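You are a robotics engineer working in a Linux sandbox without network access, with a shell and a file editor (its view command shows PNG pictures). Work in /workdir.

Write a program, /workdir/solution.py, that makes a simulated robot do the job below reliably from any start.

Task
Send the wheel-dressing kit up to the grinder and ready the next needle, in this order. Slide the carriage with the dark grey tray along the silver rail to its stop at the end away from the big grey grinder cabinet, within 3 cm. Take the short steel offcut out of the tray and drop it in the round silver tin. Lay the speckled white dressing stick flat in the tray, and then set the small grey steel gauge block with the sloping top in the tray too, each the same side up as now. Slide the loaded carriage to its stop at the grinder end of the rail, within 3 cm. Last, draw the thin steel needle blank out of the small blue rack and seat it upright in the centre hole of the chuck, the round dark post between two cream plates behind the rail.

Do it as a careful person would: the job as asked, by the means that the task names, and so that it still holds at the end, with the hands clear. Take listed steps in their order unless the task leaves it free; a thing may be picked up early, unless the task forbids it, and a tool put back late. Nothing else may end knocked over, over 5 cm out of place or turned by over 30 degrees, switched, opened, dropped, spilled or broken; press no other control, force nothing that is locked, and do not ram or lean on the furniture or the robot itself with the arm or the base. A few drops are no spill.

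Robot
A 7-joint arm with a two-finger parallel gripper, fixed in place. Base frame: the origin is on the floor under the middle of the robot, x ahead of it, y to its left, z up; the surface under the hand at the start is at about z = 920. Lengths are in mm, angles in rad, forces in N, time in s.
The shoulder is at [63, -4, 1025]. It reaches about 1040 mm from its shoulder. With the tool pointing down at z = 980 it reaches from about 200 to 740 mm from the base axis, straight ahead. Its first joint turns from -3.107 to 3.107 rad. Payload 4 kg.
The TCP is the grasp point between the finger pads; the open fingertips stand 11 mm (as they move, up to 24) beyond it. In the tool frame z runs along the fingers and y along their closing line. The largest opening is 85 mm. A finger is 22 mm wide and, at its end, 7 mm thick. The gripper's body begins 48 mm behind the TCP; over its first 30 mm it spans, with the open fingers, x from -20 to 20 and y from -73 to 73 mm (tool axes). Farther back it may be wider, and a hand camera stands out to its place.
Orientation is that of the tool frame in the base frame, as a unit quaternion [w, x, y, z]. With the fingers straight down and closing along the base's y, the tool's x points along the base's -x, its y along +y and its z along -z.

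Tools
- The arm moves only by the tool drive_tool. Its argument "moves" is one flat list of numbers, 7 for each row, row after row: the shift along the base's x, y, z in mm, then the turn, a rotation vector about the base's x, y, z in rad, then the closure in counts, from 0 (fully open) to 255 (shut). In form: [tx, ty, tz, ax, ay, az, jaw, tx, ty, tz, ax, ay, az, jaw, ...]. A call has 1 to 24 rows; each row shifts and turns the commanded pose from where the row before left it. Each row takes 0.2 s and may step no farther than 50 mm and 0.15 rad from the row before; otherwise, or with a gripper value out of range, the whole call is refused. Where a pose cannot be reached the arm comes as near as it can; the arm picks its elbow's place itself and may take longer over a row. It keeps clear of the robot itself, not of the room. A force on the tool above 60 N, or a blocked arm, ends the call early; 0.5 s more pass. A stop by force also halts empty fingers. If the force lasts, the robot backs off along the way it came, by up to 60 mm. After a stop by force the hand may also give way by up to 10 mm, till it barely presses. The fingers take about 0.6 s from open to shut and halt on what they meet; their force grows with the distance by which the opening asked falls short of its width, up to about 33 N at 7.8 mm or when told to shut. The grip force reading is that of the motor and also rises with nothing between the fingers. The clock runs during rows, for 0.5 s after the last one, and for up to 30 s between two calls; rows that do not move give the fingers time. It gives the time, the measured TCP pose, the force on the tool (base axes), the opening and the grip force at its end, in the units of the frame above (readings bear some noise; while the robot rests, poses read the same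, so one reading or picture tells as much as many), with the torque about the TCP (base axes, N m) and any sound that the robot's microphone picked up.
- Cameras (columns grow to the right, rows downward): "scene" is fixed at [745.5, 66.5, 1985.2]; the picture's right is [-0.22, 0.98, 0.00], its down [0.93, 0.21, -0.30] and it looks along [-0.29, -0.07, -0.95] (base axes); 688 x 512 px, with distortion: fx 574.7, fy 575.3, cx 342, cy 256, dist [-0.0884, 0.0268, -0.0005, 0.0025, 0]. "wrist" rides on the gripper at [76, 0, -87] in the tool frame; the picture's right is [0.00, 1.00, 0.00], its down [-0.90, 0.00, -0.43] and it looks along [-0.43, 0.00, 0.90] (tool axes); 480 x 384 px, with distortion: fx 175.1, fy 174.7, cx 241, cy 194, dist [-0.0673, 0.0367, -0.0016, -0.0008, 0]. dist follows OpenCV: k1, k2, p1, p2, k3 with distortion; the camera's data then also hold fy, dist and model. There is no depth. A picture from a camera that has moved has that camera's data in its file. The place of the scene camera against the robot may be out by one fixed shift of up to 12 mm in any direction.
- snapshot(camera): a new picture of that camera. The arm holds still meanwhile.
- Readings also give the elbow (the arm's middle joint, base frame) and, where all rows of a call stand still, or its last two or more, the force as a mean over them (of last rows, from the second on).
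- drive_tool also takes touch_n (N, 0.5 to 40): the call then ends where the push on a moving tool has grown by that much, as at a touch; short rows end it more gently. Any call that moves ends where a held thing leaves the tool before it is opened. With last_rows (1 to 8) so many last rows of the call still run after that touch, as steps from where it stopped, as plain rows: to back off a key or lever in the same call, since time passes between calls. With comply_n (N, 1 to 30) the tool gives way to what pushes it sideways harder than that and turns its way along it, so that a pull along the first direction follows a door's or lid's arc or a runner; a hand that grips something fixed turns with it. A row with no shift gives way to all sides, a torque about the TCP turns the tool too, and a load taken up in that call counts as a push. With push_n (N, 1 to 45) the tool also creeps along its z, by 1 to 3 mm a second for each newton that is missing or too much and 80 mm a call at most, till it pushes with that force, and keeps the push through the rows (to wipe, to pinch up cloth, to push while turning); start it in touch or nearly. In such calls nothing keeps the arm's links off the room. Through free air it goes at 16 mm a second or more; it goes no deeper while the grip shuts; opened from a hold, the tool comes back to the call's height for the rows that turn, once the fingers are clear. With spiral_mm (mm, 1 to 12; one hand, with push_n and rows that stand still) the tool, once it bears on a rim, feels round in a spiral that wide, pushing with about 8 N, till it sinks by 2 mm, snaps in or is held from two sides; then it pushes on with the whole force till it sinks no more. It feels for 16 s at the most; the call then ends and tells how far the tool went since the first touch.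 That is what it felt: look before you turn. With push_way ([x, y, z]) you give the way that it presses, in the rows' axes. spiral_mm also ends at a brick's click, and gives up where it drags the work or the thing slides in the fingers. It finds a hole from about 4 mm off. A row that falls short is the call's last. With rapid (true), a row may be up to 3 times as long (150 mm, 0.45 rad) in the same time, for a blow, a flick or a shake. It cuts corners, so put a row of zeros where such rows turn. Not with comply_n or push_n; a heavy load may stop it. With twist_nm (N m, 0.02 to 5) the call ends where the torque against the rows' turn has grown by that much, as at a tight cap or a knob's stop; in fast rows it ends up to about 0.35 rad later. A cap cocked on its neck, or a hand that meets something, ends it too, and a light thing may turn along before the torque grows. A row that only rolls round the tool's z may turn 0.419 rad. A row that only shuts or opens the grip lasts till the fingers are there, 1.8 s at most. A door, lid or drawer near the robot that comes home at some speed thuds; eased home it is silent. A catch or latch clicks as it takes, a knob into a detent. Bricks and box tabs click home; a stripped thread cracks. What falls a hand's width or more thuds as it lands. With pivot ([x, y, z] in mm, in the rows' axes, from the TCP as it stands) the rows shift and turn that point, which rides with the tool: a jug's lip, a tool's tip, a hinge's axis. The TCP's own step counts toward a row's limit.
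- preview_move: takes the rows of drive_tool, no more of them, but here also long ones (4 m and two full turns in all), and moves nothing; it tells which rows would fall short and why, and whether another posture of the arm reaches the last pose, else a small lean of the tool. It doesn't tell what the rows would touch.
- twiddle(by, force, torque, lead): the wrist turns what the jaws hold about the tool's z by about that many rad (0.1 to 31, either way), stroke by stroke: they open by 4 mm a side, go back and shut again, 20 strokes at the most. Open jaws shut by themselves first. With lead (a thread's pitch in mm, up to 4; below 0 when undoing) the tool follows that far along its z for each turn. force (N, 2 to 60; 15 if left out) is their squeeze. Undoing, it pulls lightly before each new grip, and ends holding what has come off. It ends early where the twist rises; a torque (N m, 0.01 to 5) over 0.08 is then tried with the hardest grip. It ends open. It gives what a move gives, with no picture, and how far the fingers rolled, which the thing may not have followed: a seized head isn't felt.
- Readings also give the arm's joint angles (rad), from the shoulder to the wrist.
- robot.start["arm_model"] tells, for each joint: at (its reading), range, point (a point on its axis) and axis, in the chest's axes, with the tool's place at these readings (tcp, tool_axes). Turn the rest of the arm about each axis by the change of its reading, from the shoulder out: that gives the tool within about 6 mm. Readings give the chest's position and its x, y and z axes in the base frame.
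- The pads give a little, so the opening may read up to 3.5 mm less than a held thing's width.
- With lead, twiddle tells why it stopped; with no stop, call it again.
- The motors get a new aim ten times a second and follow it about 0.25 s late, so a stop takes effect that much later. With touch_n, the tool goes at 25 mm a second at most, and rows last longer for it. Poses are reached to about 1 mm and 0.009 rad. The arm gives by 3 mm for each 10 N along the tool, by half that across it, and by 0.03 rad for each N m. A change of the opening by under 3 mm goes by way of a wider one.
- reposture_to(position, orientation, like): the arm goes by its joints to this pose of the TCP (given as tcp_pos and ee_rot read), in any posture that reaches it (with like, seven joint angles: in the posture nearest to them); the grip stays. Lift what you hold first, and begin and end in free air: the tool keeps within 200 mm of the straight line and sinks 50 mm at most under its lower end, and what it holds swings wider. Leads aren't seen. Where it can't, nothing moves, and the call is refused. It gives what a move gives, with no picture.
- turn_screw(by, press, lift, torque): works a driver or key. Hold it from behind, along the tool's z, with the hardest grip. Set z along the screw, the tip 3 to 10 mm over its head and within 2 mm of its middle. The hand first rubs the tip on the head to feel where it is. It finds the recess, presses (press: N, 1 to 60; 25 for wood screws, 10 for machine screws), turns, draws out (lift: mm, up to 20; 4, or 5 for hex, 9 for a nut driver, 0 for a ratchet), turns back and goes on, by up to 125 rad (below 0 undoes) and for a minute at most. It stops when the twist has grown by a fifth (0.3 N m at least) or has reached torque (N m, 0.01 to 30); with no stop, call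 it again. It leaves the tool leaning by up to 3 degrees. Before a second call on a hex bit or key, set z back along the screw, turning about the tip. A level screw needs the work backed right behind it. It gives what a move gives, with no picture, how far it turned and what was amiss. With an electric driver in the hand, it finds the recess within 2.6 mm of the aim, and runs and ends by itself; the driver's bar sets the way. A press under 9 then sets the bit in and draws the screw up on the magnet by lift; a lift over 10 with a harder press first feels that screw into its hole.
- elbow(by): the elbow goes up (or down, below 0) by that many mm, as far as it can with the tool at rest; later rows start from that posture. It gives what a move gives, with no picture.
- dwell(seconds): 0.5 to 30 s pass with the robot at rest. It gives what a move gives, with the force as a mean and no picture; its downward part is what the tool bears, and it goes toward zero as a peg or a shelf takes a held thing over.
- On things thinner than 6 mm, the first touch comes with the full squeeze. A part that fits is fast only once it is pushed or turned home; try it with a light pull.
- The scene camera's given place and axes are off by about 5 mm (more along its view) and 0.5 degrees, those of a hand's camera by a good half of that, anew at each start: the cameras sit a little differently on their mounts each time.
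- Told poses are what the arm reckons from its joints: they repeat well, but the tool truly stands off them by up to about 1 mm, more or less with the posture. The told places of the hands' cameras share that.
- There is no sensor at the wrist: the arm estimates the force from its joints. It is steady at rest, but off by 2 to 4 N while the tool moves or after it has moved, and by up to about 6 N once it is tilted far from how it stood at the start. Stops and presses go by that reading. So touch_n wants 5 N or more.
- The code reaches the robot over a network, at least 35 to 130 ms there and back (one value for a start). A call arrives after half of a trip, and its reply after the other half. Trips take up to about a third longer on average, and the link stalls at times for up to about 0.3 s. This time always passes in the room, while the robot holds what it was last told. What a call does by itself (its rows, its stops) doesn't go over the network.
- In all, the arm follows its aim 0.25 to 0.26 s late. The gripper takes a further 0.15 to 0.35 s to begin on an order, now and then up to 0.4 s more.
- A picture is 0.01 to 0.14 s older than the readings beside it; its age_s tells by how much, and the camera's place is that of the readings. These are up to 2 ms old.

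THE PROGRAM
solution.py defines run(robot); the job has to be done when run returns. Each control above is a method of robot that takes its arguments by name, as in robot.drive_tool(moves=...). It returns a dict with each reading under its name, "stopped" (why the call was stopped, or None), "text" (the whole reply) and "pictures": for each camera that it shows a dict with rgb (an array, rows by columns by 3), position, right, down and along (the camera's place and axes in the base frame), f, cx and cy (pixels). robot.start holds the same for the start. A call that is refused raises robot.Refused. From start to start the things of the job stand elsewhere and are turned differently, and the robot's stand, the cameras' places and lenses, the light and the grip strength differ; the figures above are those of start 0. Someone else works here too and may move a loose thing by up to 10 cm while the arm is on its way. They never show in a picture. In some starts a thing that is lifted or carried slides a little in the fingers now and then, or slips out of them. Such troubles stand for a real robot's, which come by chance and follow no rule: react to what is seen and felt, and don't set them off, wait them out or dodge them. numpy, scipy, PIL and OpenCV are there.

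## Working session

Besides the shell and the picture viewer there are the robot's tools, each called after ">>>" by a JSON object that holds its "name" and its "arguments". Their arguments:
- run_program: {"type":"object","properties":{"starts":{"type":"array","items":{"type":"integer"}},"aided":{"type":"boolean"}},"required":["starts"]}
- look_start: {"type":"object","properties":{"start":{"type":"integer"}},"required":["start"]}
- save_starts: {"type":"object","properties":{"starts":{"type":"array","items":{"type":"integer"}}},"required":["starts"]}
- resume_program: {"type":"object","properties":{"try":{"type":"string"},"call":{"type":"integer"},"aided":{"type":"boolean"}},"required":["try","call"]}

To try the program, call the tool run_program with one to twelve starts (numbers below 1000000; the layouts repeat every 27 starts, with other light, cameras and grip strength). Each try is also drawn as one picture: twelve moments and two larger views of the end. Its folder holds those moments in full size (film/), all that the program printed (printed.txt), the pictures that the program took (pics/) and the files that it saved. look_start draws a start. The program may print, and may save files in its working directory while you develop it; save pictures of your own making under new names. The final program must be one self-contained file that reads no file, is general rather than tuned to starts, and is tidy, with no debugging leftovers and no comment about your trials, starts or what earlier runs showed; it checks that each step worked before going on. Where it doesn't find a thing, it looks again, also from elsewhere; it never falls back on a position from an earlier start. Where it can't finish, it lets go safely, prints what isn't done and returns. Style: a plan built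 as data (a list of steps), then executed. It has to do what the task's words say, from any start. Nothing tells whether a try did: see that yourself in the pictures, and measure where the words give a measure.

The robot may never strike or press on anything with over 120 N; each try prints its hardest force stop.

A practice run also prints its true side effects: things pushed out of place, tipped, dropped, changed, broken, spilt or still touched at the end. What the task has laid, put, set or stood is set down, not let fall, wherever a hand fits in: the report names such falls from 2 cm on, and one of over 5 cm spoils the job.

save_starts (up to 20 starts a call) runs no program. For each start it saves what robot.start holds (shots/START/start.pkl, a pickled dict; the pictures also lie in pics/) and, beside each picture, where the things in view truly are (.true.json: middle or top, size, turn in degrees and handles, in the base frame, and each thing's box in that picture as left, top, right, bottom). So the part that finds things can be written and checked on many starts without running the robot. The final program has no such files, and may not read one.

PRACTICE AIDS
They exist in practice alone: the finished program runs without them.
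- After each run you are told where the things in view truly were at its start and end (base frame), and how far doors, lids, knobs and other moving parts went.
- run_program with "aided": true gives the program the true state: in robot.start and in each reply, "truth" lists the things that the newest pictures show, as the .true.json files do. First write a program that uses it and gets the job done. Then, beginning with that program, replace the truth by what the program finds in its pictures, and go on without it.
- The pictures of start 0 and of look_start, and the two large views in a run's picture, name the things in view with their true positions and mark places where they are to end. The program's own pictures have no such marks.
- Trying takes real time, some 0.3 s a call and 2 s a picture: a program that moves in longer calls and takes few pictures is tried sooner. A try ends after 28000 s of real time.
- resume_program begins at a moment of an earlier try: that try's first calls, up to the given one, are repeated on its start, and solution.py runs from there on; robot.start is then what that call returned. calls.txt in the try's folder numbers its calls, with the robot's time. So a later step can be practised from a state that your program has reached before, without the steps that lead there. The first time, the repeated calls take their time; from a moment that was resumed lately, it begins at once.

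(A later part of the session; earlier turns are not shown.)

View /workdir/v/m0.png

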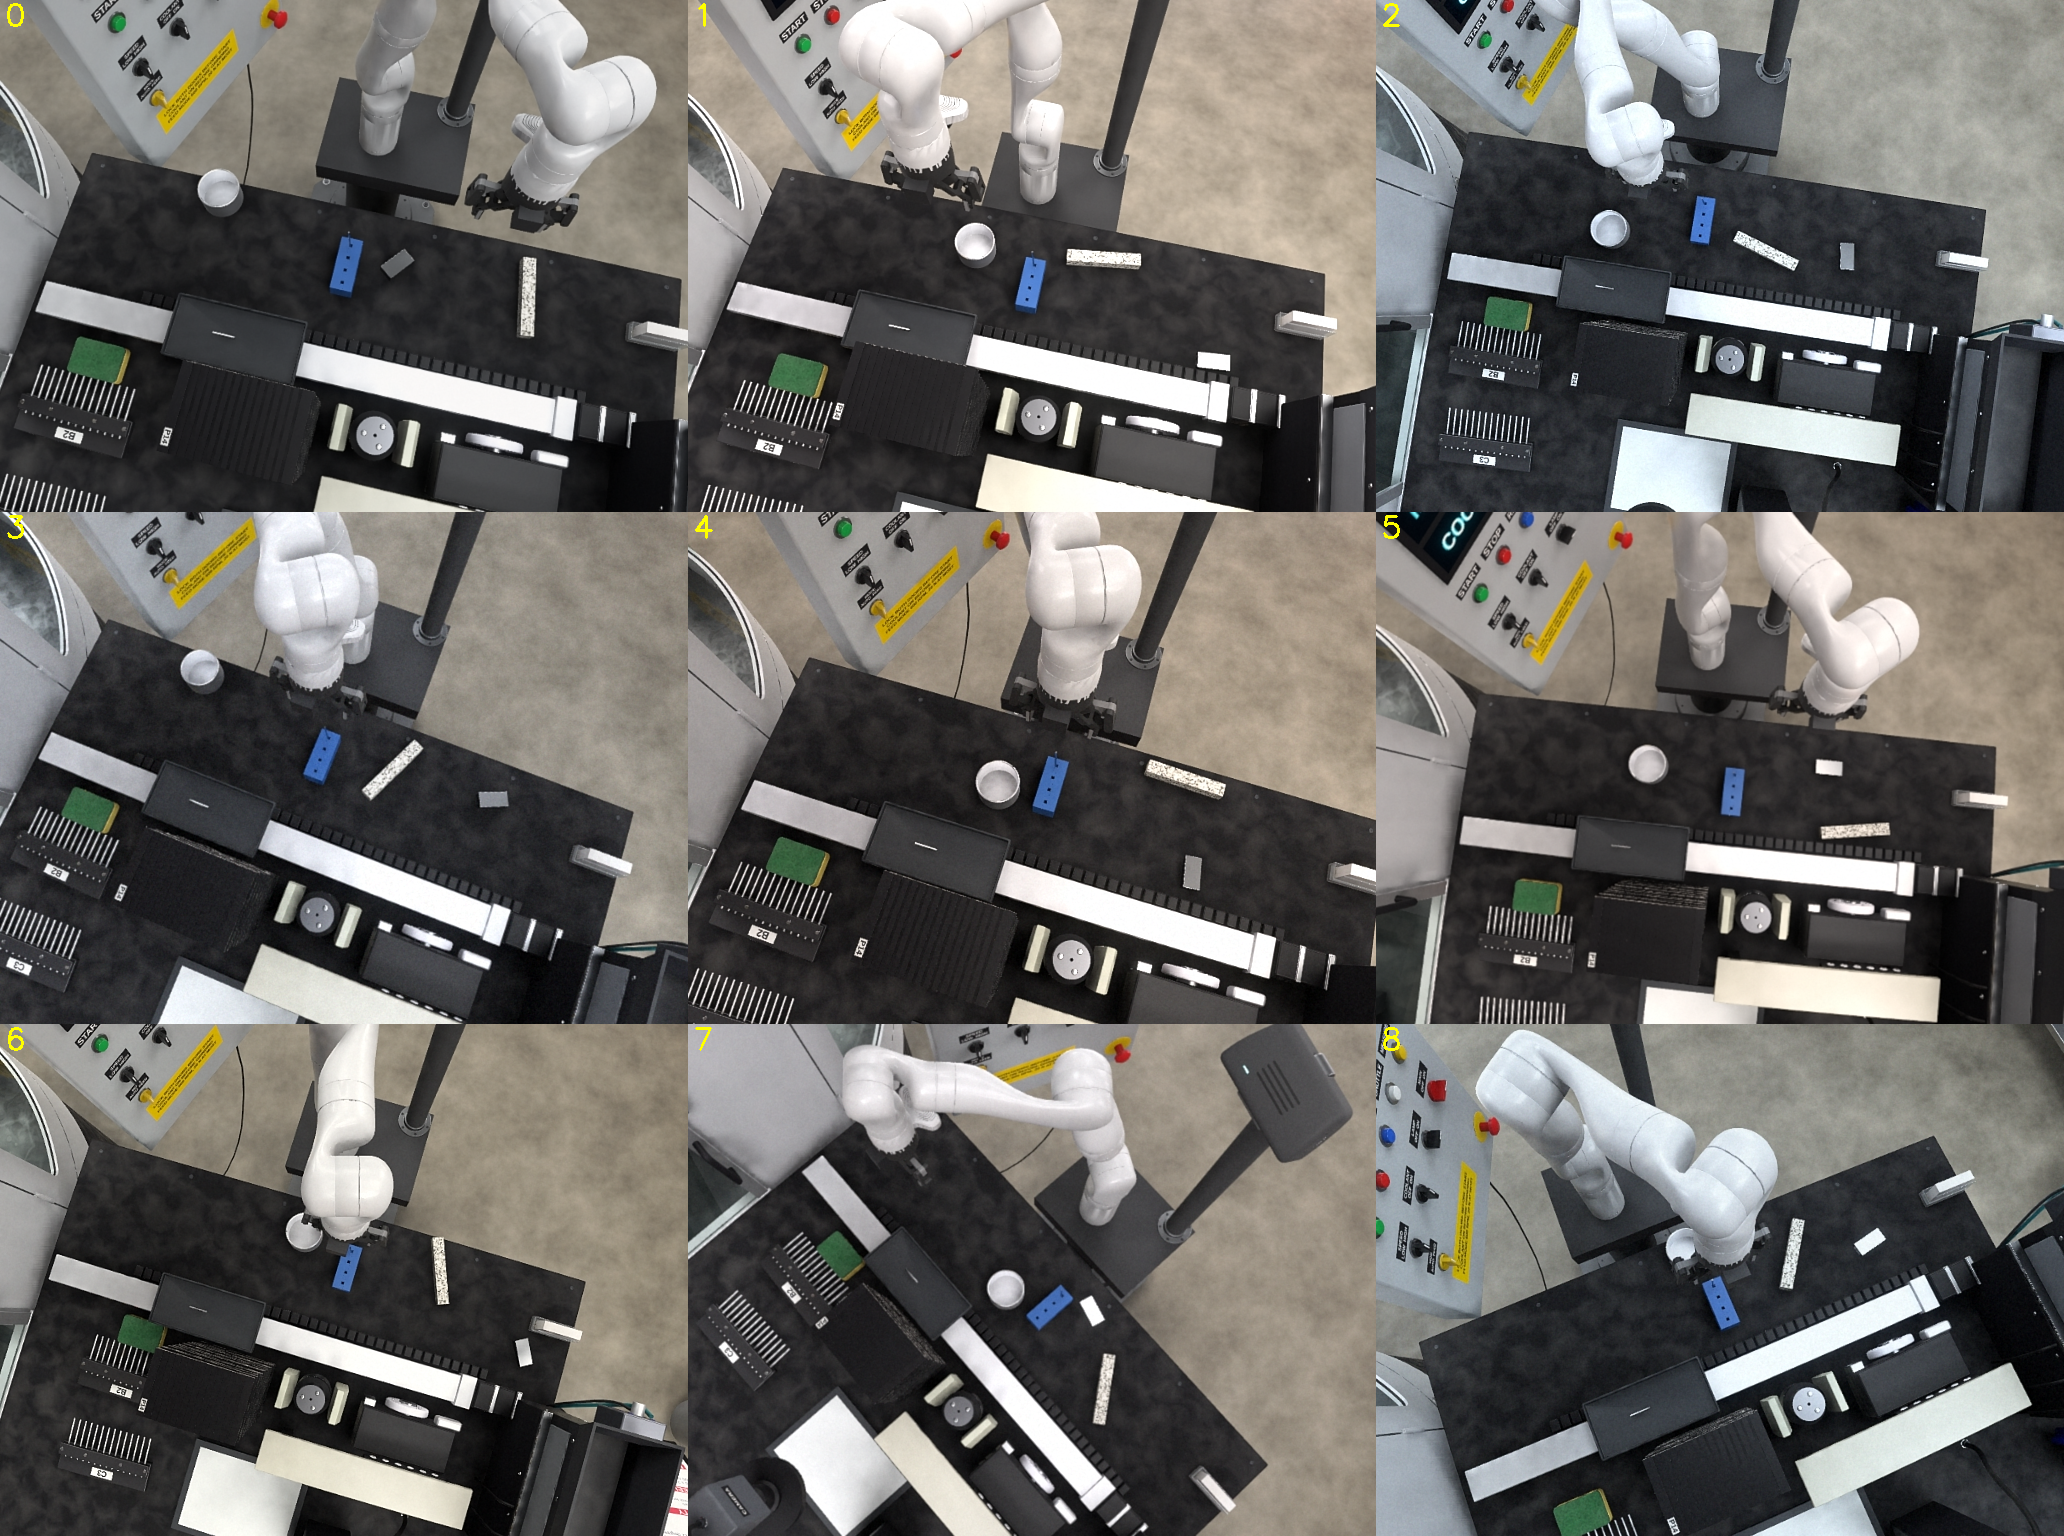

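View /workdir/v/m1.png

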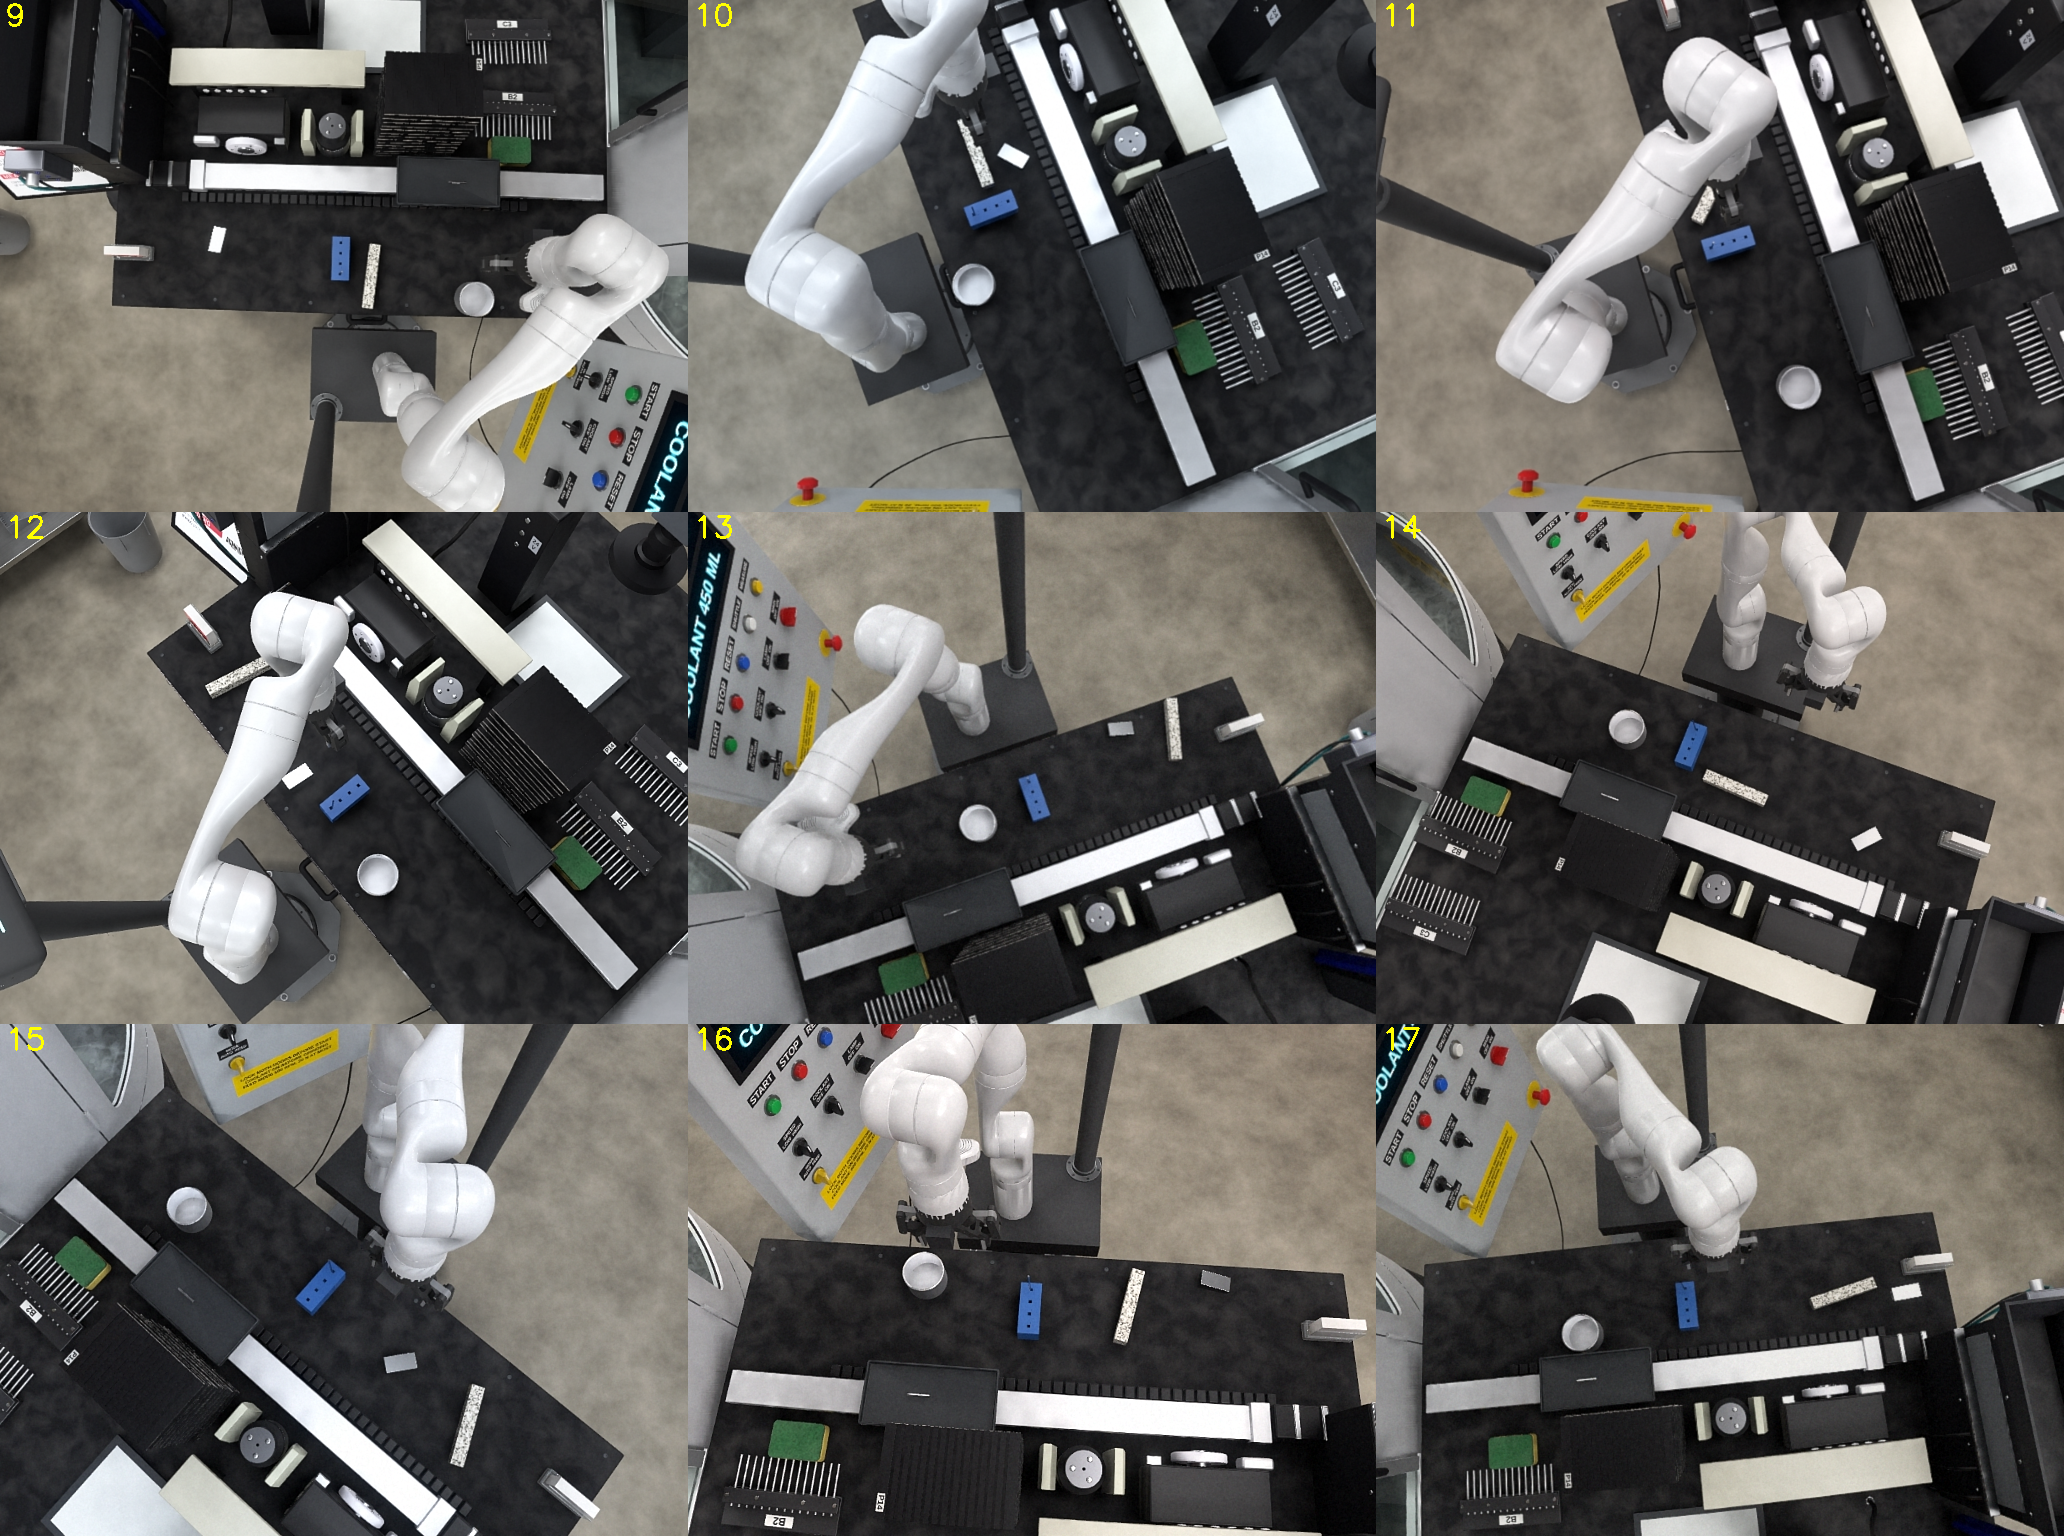

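View /workdir/v/m2.png

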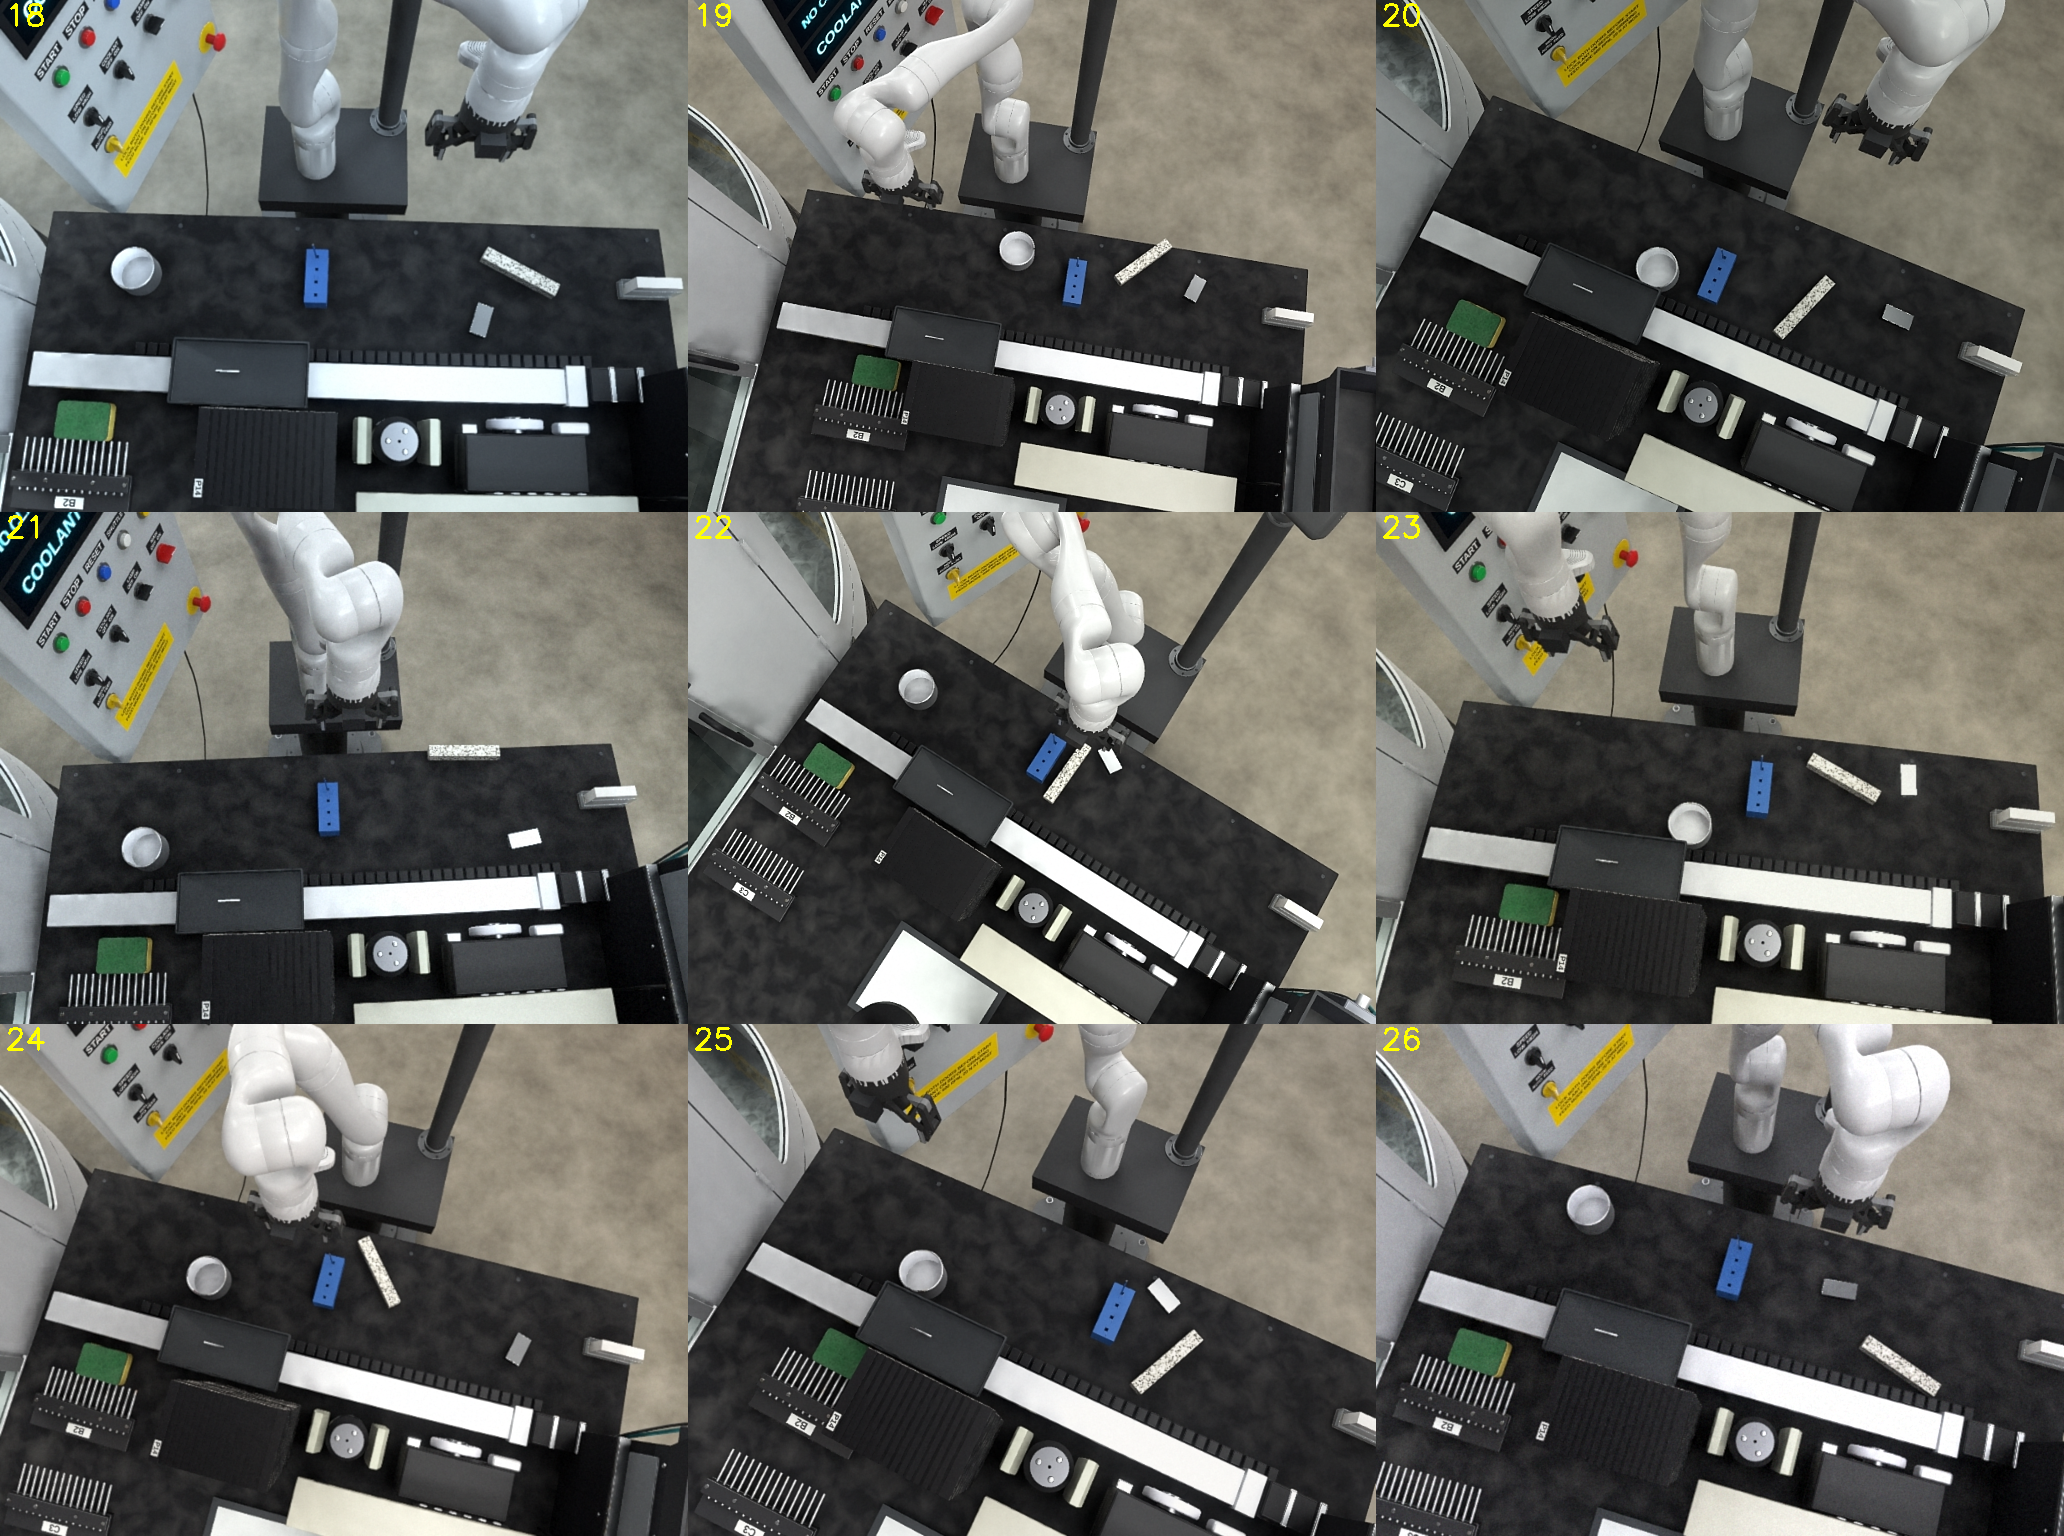

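```bash
cd /workdir; cat > base_x.py <<'E'
import numpy as np, cv2, pickle
from scipy.spatial.transform import Rotation as Rot
DOWN=np.diag([-1.,1.,-1.])
def Rz(a): return Rot.from_rotvec([0,0,a]).as_matrix()
def Ry(a): return Rot.from_rotvec([0,a,0]).as_matrix()
def Rx(a): return Rot.from_rotvec([a,0,0]).as_matrix()
class A:
    def __init__(s,robot):
        s.r=robot; s.last=robot.start; s.jaw=0; s.n=0; s.T={}
        s.upd(robot.start)
    def upd(s,r):
        if 'tcp_pos' in r: s.last=r
        tr=r.get('truth')
        if tr:
            for t in (tr['things'] if isinstance(tr,dict) else tr): s.T[t['name']]=t
    @property
    def p(s): return np.array(s.last['tcp_pos'])
    @property
    def R(s):
        w,x,y,z=s.last['ee_rot']; return Rot.from_quat([x,y,z,w]).as_matrix()
    def show(s,tag=''):
        l=s.last; print(tag,'t',l['clock'],'p',l['tcp_pos'],'q',l['ee_rot'],'F',l['ft_force'],'w',l['width'],'g',l['grasp_force'],'stop',l['stopped'])
    def go(s,p=None,R=None,jaw=None,step=45,hold=0,**kw):
        if jaw is not None: s.jaw=jaw
        d=np.zeros(3) if p is None else np.array(p,float)-s.p
        a=np.zeros(3) if R is None else Rot.from_matrix(R@s.R.T).as_rotvec()
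        n=int(max(1,np.ceil(np.linalg.norm(d)/step),np.ceil(np.linalg.norm(a)/.14)))
        rows=[[*map(float,d/n),*map(float,a/n),s.jaw]]*n+[[0]*6+[s.jaw]]*hold
        for i in range(0,len(rows),24):
            s.upd(s.r.drive_tool(moves=sum(rows[i:i+24],[]),**kw))
            if s.last['stopped']: break
        s.show('go %s'%(None if p is None else np.round(p,1)))
        return s.last
    def snap(s,cam,name):
        r=s.r.snapshot(camera=cam); s.upd(r)
        pic=dict(r['pictures'][cam]); pic['tcp']=s.p; pic['R']=s.R; pic['T']=dict(s.T)
        pickle.dump(pic,open(name+'.pkl','wb'))
        return r
E
cp base_x.py solution.py; cat >> solution.py <<'E'
def run(robot):
    a=A(robot); print(robot.start.keys()); print(type(robot.start['truth']))
    T=a.T
    c=lambda n:np.array(T[n].get('centre',T[n].get('top')))
    b=c('angle gauge block'); 
    r=a.go([b[0],b[1]+30,1080],DOWN); print(r.keys(), r['text'], r.get('pictures',{}).keys())
    r=a.snap('wrist','blk'); print(r.keys(), r['text'])
    n=c('needle blank')
    a.go([n[0],n[1],1075]); a.snap('wrist','ndl')
    t=c('shuttle tray')
    a.go([t[0]-50,t[1]+50,1120]); a.snap('wrist','tray'); a.snap('scene','tray_s')
    k=c('index chuck bore')
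    for z in (1060,1100,1140,1180):
      for tilt in (0,.1,.2,.3,.45):
        d=np.array([k[0],k[1]+50,z])-a.p
        r=robot.preview_move(moves=[*map(float,d),0,-tilt,0,0]); print(z,tilt,r['text'])
    print(r)
    a.go([k[0]-60,k[1],1130],Ry(-.3)@DOWN)
    a.go([k[0],k[1],1090]); a.snap('wrist','chuck'); a.snap('scene','chuck_s')
    a.go([k[0]-160,k[1],1130],DOWN)
E
```

```text
(no output)
```

>>> {"name": "run_program", "arguments": {"starts": [0], "aided": true}}

```text
start 0: the program ran to its end; ended at 11 s after 32 calls; force stops 0; side effects: none; picture: runs/003_start0/film.png
truly, at the start (base frame, mm): shuttle carriage middle [633.0, -150.0, 978.0], slid to 250.0 (shut 0.0, open 600.0); steel offcut middle [630.0, -170.0, 986.0], turned 0.0 degrees; scrap tin middle [359.0, -264.0, 945.0], turned -109.0 degrees; white dressing stick middle [429.0, 349.0, 932.0], turned -175.0 degrees; shuttle tray top [631.0, -150.0, 984.0], turned -90.0 degrees; angle gauge block middle [420.0, 100.0, 932.0], turned -128.0 degrees; needle blank middle [416.0, 6.0, 986.0], turned -90.0 degrees; index chuck bore top [735.0, 117.0, 1000.0], turned -90.0 degrees; blue needle rack middle [450.0, 8.0, 942.0], turned 0.0 degrees; white index wheel middle [704.0, 318.0, 975.0], turned to 0.0 degrees (shut 0.0, open 240.0); index chuck middle [735.0, 117.0, 1006.0], turned to 0.0 degrees (shut 0.0, open 240.0); banded card pack middle [452.0, 595.0, 957.0], turned -90.0 degrees; card holder middle [450.0, 595.0, 950.0], turned -90.0 degrees
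truly, at the end (base frame, mm): shuttle carriage middle [633.0, -150.0, 978.0], slid to 250.0 (shut 0.0, open 600.0); steel offcut middle [630.0, -170.0, 986.0], turned 0.0 degrees; scrap tin middle [359.0, -264.0, 945.0], turned -109.0 degrees; white dressing stick middle [429.0, 349.0, 932.0], turned -175.0 degrees; shuttle tray top [631.0, -150.0, 984.0], turned -90.0 degrees; angle gauge block middle [420.0, 100.0, 932.0], turned -128.0 degrees; needle blank middle [416.0, 6.0, 986.0], turned -90.0 degrees; index chuck bore top [735.0, 117.0, 1000.0], turned -90.0 degrees; index chuck middle [735.0, 117.0, 1006.0], turned to 0.0 degrees (shut 0.0, open 240.0); blue needle rack middle [450.0, 8.0, 942.0], turned 0.0 degrees; needle pallet middle [760.0, -72.0, 1135.0], turned -90.0 degrees; needle pallet middle [761.0, -71.0, 1114.0], turned -91.0 degrees; needle pallet middle [761.0, -73.0, 1155.0], turned -90.0 degrees; needle pallet middle [760.0, -71.0, 1176.0], turned -91.0 degrees; needle pallet middle [760.0, -73.0, 1094.0], turned -90.0 degrees; needle pallet middle [761.0, -72.0, 1073.0], turned -90.0 degrees
truly, parts that move: shuttle carriage slides from 0 (shut) to 600 (open) mm: 250 at the start, 250 to 250 on the way, 250 at the end; white index wheel turns from 0 (shut) to 240 (open) degrees: 0 at the start, 0 to 0 on the way, 0 at the end; index chuck turns from 0 (shut) to 240 (open) degrees: 0 at the start, 0 to 0 on the way, 0 at the end
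]}, {'name': 'steel offcut', 'centre': [630.0, -170.0, 986.0], 'size': [5.0, 5.0, 40.0], 'yaw': 0.0, 'tilt': 90, 'foot_top_z': [984.0, 989.0]}, {'name': 'scrap tin', 'centre': [359.0, -264.0, 945.0], 'size': [80.0, 80.0, 50.0], 'yaw': -109.0, 'tilt': 0, 'foot_top_z': [920.0, 970.0]}, {'name': 'white dressing stick', 'centre': [429.0, 349.0, 932.0], 'size': [150.0, 25.0, 25.0], 'yaw': -175.0, 'tilt': 0, 'foot_top_z': [920.0, 945.0]}, {'name': 'shuttle tray', 'top': [631.0, -150.0, 984.0], 'size': [228.0, 104.0], 'yaw': -90.0}, {'name': 'angle gauge block', 'centre': [420.0, 100.0, 932.0], 'size': [30.0, 60.0, 24.0], 'yaw': -128.0, 'tilt': 0, 'foot_top_z': [920.0, 944.0]}, {'name': 'needle blank', 'centre': [416.0, 6.0, 986.0], 'size': [3.0, 3.0, 120.0], 'yaw': -90.0, 'tilt': 3, 'foot_top_z': [926.0, 1046.0]}, {'name': 'index chuck bore', 'top': [735.0, 117.0, 1000.0], 'size': [5.0, 5.0], 'yaw': -90.0}, {'name': 'needle pallet', 'centre': [760.0, -72.0, 1135.0], 'size': [180.0, 120.0, 20.0], 'yaw': -90.0, 'tilt': 0, 'foot_top_z': [1125.0, 1145.0]}, {'name': 'needle pallet', 'centre': [761.0, -71.0, 1114.0], 'size': [180.0, 120.0, 20.0], 'yaw': -91.0, 'tilt': 0, 'foot_top_z': [1104.0, 1125.0]}, {'name': 'needle pallet', 'centre': [760.0, -73.0, 1094.0], 'size': [180.0, 120.0, 20.0], 'yaw': -90.0, 'tilt': 0, 'foot_top_z': [1084.0, 1104.0]}, {'name': 'needle pallet', 'centre': [761.0, -73.0, 1155.0], 'size': [180.0, 120.0, 20.0], 'yaw': -90.0, 'tilt': 0, 'foot_top_z': [1145.0, 1166.0]}, {'name': 'needle pallet', 'centre': [761.0, -72.0, 1073.0], 'size': [180.0, 120.0, 20.0], 'yaw': -90.0, 'tilt': 0, 'foot_top_z': [1063.0, 1084.0]}, {'name': 'needle pallet', 'centre': [760.0, -71.0, 1176.0], 'size': [180.0, 120.0, 20.0], 'yaw': -91.0, 'tilt': 0, 'foot_top_z': [1166.0, 1186.0]},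 {'name': 'needle pallet', 'centre': [760.0, -71.0, 1053.0], 'size': [180.0, 120.0, 20.0], 'yaw': -91.0, 'tilt': 0, 'foot_top_z': [1043.0, 1063.0]}, {'name': 'needle pallet', 'centre': [761.0, -72.0, 1196.0], 'size': [180.0, 120.0, 20.0], 'yaw': -90.0, 'tilt': 0, 'foot_top_z': [1186.0, 1207.0]}], 'pictures': {}}
go [ 675.  117. 1130.] t 8.9 p [674.1, 116.4, 1130.8] q [0.15, -0.001, 0.989, -0.003] F [-0.4, 0.1, 0.5] w 85.1 g 0.0 stop None
go [ 735.  117. 1090.] t 9.8 p [734.3, 117.5, 1090.2] q [0.148, -0.001, 0.989, -0.003] F [0.0, -0.4, 1.2] w 85.1 g 0.0 stop None
go [ 575.  117. 1130.] t 11.4 p [575.2, 115.9, 1130.6] q [0.004, 0.001, 1.0, -0.001] F [0.8, -0.7, 2.1] w 85.1 g 0.1 stop None
```

```bash
cd /workdir; ls runs/003_start0 runs/003_start0/pics; cut -c1-330 runs/003_start0/printed.txt; head -12 runs/003_start0/calls.txt | cut -c1-200
cat > mont.py <<'E'
import sys,cv2,numpy as np,pickle
def load(f):
    return cv2.cvtColor(pickle.load(open(f,'rb'))['rgb'],cv2.COLOR_RGB2BGR) if f.endswith('pkl') else cv2.imread(f)
if __name__=='__main__':
    out,cols,w=sys.argv[1],int(sys.argv[2]),int(sys.argv[3])
    ims=[load(f) for f in sys.argv[4:]]
    h=int(w*ims[0].shape[0]/ims[0].shape[1])
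    ims=[cv2.resize(i,(w,h),interpolation=cv2.INTER_CUBIC if w>i.shape[1] else cv2.INTER_AREA) for i in ims]
    while len(ims)%cols: ims.append(np.zeros_like(ims[0]))
    cv2.imwrite(out,np.vstack([np.hstack(ims[i:i+cols]) for i in range(0,len(ims),cols)]))
E
R=runs/003_start0; python3 mont.py v/a.png 2 960 $R/blk.pkl $R/ndl.pkl $R/tray.pkl $R/chuck.pkl
```

```text
runs/003_start0:
blk.pkl
calls.txt
chuck.pkl
chuck_s.pkl
film
film.png
ndl.pkl
pics
printed.txt
solution.py
tray.pkl
tray_s.pkl

runs/003_start0/pics:
000_scene.json
000_scene.png
000_wrist.json
000_wrist.png
002_wrist.json
002_wrist.png
004_wrist.json
004_wrist.png
006_wrist.json
006_wrist.png
008_scene.json
008_scene.png
031_wrist.json
031_wrist.png
032_scene.json
032_scene.png
dict_keys(['stopped', 'text', 'clock', 'tcp_pos', 'ee_rot', 'ft_force', 'wrist_torque', 'width', 'grasp_force', 'joint angles', 'elbow', 'chest position', 'chest axes', 'truth', 'pictures', 'arm_model'])
<class 'list'>
go [ 420.  130. 1080.] t 1.5 p [419.6, 129.6, 1079.7] q [0.001, 0.001, 1.0, 0.001] F [0.0, 0.2, 1.4] w 85.1 g 0.0 stop None
dict_keys(['stopped', 'text', 'clock', 'tcp_pos', 'ee_rot', 'ft_force', 'wrist_torque', 'width', 'grasp_force', 'joint angles', 'elbow', "joints allow a turn about the tool's z of", 'chest position', 'chest axes', 'truth', 'pictures']) clock: 1.5
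tcp_pos: [419.6, 129.6, 1079.7]
ee_rot: [0.001, 0.001, 1.0, 0.001]
ft_force: [0.0, 0.2, 1.4]
wrist_torque: [-0.08, 0.1, 0.14]
width: 85.1
grasp_force: 0.0
joint angles: [0.403, 0.169, 0.075, 1.562, -0.014, 1.408, 2.813]
elbow: [127.8, 23.0, 1438.9]
joints allow a turn about the tool's z of: [6.283, -0.175]
chest position: [-0.2, -0.0, 1024.8]
chest axes: [[1.0, 0.0, 0.0], [0.0, 1.0, 0.0], [0.0, 0.0, 1.0]] dict_keys([])
dict_keys(['stopped', 'text', 'taken', 'truth', 'pictures']) taken
go [ 416.    6. 1075.] t 3.3 p [416.1, 6.0, 1075.2] q [0.001, 0.001, 1.0, 0.001] F [0.3, 1.2, 1.5] w 85.1 g 0.1 stop None
go [ 581. -100. 1120.] t 5.0 p [581.8, -99.7, 1120.1] q [-0.001, 0.001, 1.0, 0.002] F [0.5, -1.1, 0.1] w 85.1 g 0.1 stop None
1060 0 would fall short: row 1 (row 1: joint 4, 6 at its end (1 is at the shoulder); short by 79.0 mm and 0.0 rad; no clear posture reaches the last pose from here; it does with the tool turned by [0.367, -0.367, 0.0] rad about the base axes)
1060 0.1 would fall short: row 1 (row 1: joint 4 at its end (1 is at the shoulder); short by 27.0 mm and 0.0 rad; no clear posture reaches the last pose from here; it does with the tool turned by [0.192, -0.192, 0.017] rad about the base axes)
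1060 0.2 every row is in reach
1060 0.3 every row is in reach
1060 0.45 every row is in reach
1100 0 would fall short: row 1 (row 1: joint 6 at its end (1 is at the shoulder); short by 117.0 mm and 0.0 rad; no clear posture reaches the last pose from here; it does with the tool turned by [0.367, -0.367, 0.0] rad about the base axes)
1100 0.1 would fall short: row 1 (row 1: joint 4, 6 at its end (1 is at the shoulder); short by 72.0 mm and 0.017 rad; no clear posture reaches the last pose from here; it does with the tool turned by [0.367, -0.367, 0.035] rad about the base axes)
1100 0.2 every row is in reach
1100 0.3 every row is in reach
1100 0.45 every row is in reach
1140 0 would fall short: row 1 (row 1: joint 6, 7 at its end (1 is at the shoulder); short by 149.0 mm and 0.0 rad; no clear posture reaches the last pose from here; it does with the tool turned by [0.367, -0.367, 0.0] rad about the base axes)
1140 0.1 would fall short: row 1 (row 1: joint 6 at its end (1 is at the shoulder); short by 109.0 mm and 0.035 rad; no clear posture reaches the last pose from here; it does with the tool turned by [0.367, -0.367, 0.035] rad about the base axes)
1140 0.2 would fall short: row 1 (row 1: joint 4 at its end (1 is at the shoulder); short by 57.0 mm and 0.035 rad; no clear posture reaches the last pose from here; it does with the tool turned by [0.0, -0.262, 0.0] rad about the base axes)
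1140 0.3 every row is in reach
1140 0.45 every row is in reach
1180 0 would fall short: row 1 (row 1: joint 6, 7 at its end (1 is at the shoulder); short by 174.0 mm and 0.0 rad; no clear posture reaches the last pose from here)
1180 0.1 would fall short: row 1 (row 1: joint 6 at its end (1 is at the shoulder); short by 146.0 mm and 0.035 rad; no clear posture reaches the last pose from here; it does with the tool turned by [0.367, -0.367, 0.035] rad about the base axes)
1180 0.2 would fall short: row 1 (row 1: joint 4, 6 at its end (1 is at the shoulder); short by 101.0 mm and 0.052 rad; no clear posture reaches the last pose from here; it does with the tool turned by [0.367, -0.367, 0.07] rad about the base axes)
1180 0.3 would fall short: row 1 (row 1: joint 4 at its end (1 is at the shoulder); short by 48.0 mm and 0.035 rad; no clear posture reaches the last pose from here; it does with the tool turned by [0.0, -0.262, 0.0] rad about the base axes)
1180 0.45 every row is in reach
{'stopped': None, 'text': 'every row is in reach', 'every row is in reach': '', 'truth': [{'name': 'shuttle carriage', 'centre': [633.0, -150.0, 978.0], 'moves': 'slides', 'axis': [0.0, 1.0, 0.0], 'now': 250.0, 'shut_open': [0.0, 600.0]}, {'name': 'steel offcut', 'centre': [630.0, -170.0, 986.0], 'size': [5.0, 5.0, 40.0], 'yaw':
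go [ 675.  117. 1130.] t 8.9 p [674.1, 116.4, 1130.8] q [0.15, -0.001, 0.989, -0.003] F [-0.4, 0.1, 0.5] w 85.1 g 0.0 stop None
go [ 735.  117. 1090.] t 9.8 p [734.3, 117.5, 1090.2] q [0.148, -0.001, 0.989, -0.003] F [0.0, -0.4, 1.2] w 85.1 g 0.0 stop None
go [ 575.  117. 1130.] t 11.4 p [575.2, 115.9, 1130.6] q [0.004, 0.001, 1.0, -0.001] F [0.8, -0.7, 2.1] w 85.1 g 0.1 stop None
1 1.5 s drive_tool
2 1.6 s snapshot
3 3.3 s drive_tool
4 3.4 s snapshot
5 5.0 s drive_tool
6 5.0 s snapshot
7 5.1 s snapshot
8 5.1 s preview_move
9 5.2 s preview_move
10 5.2 s preview_move
11 5.3 s preview_move
12 5.4 s preview_move
```

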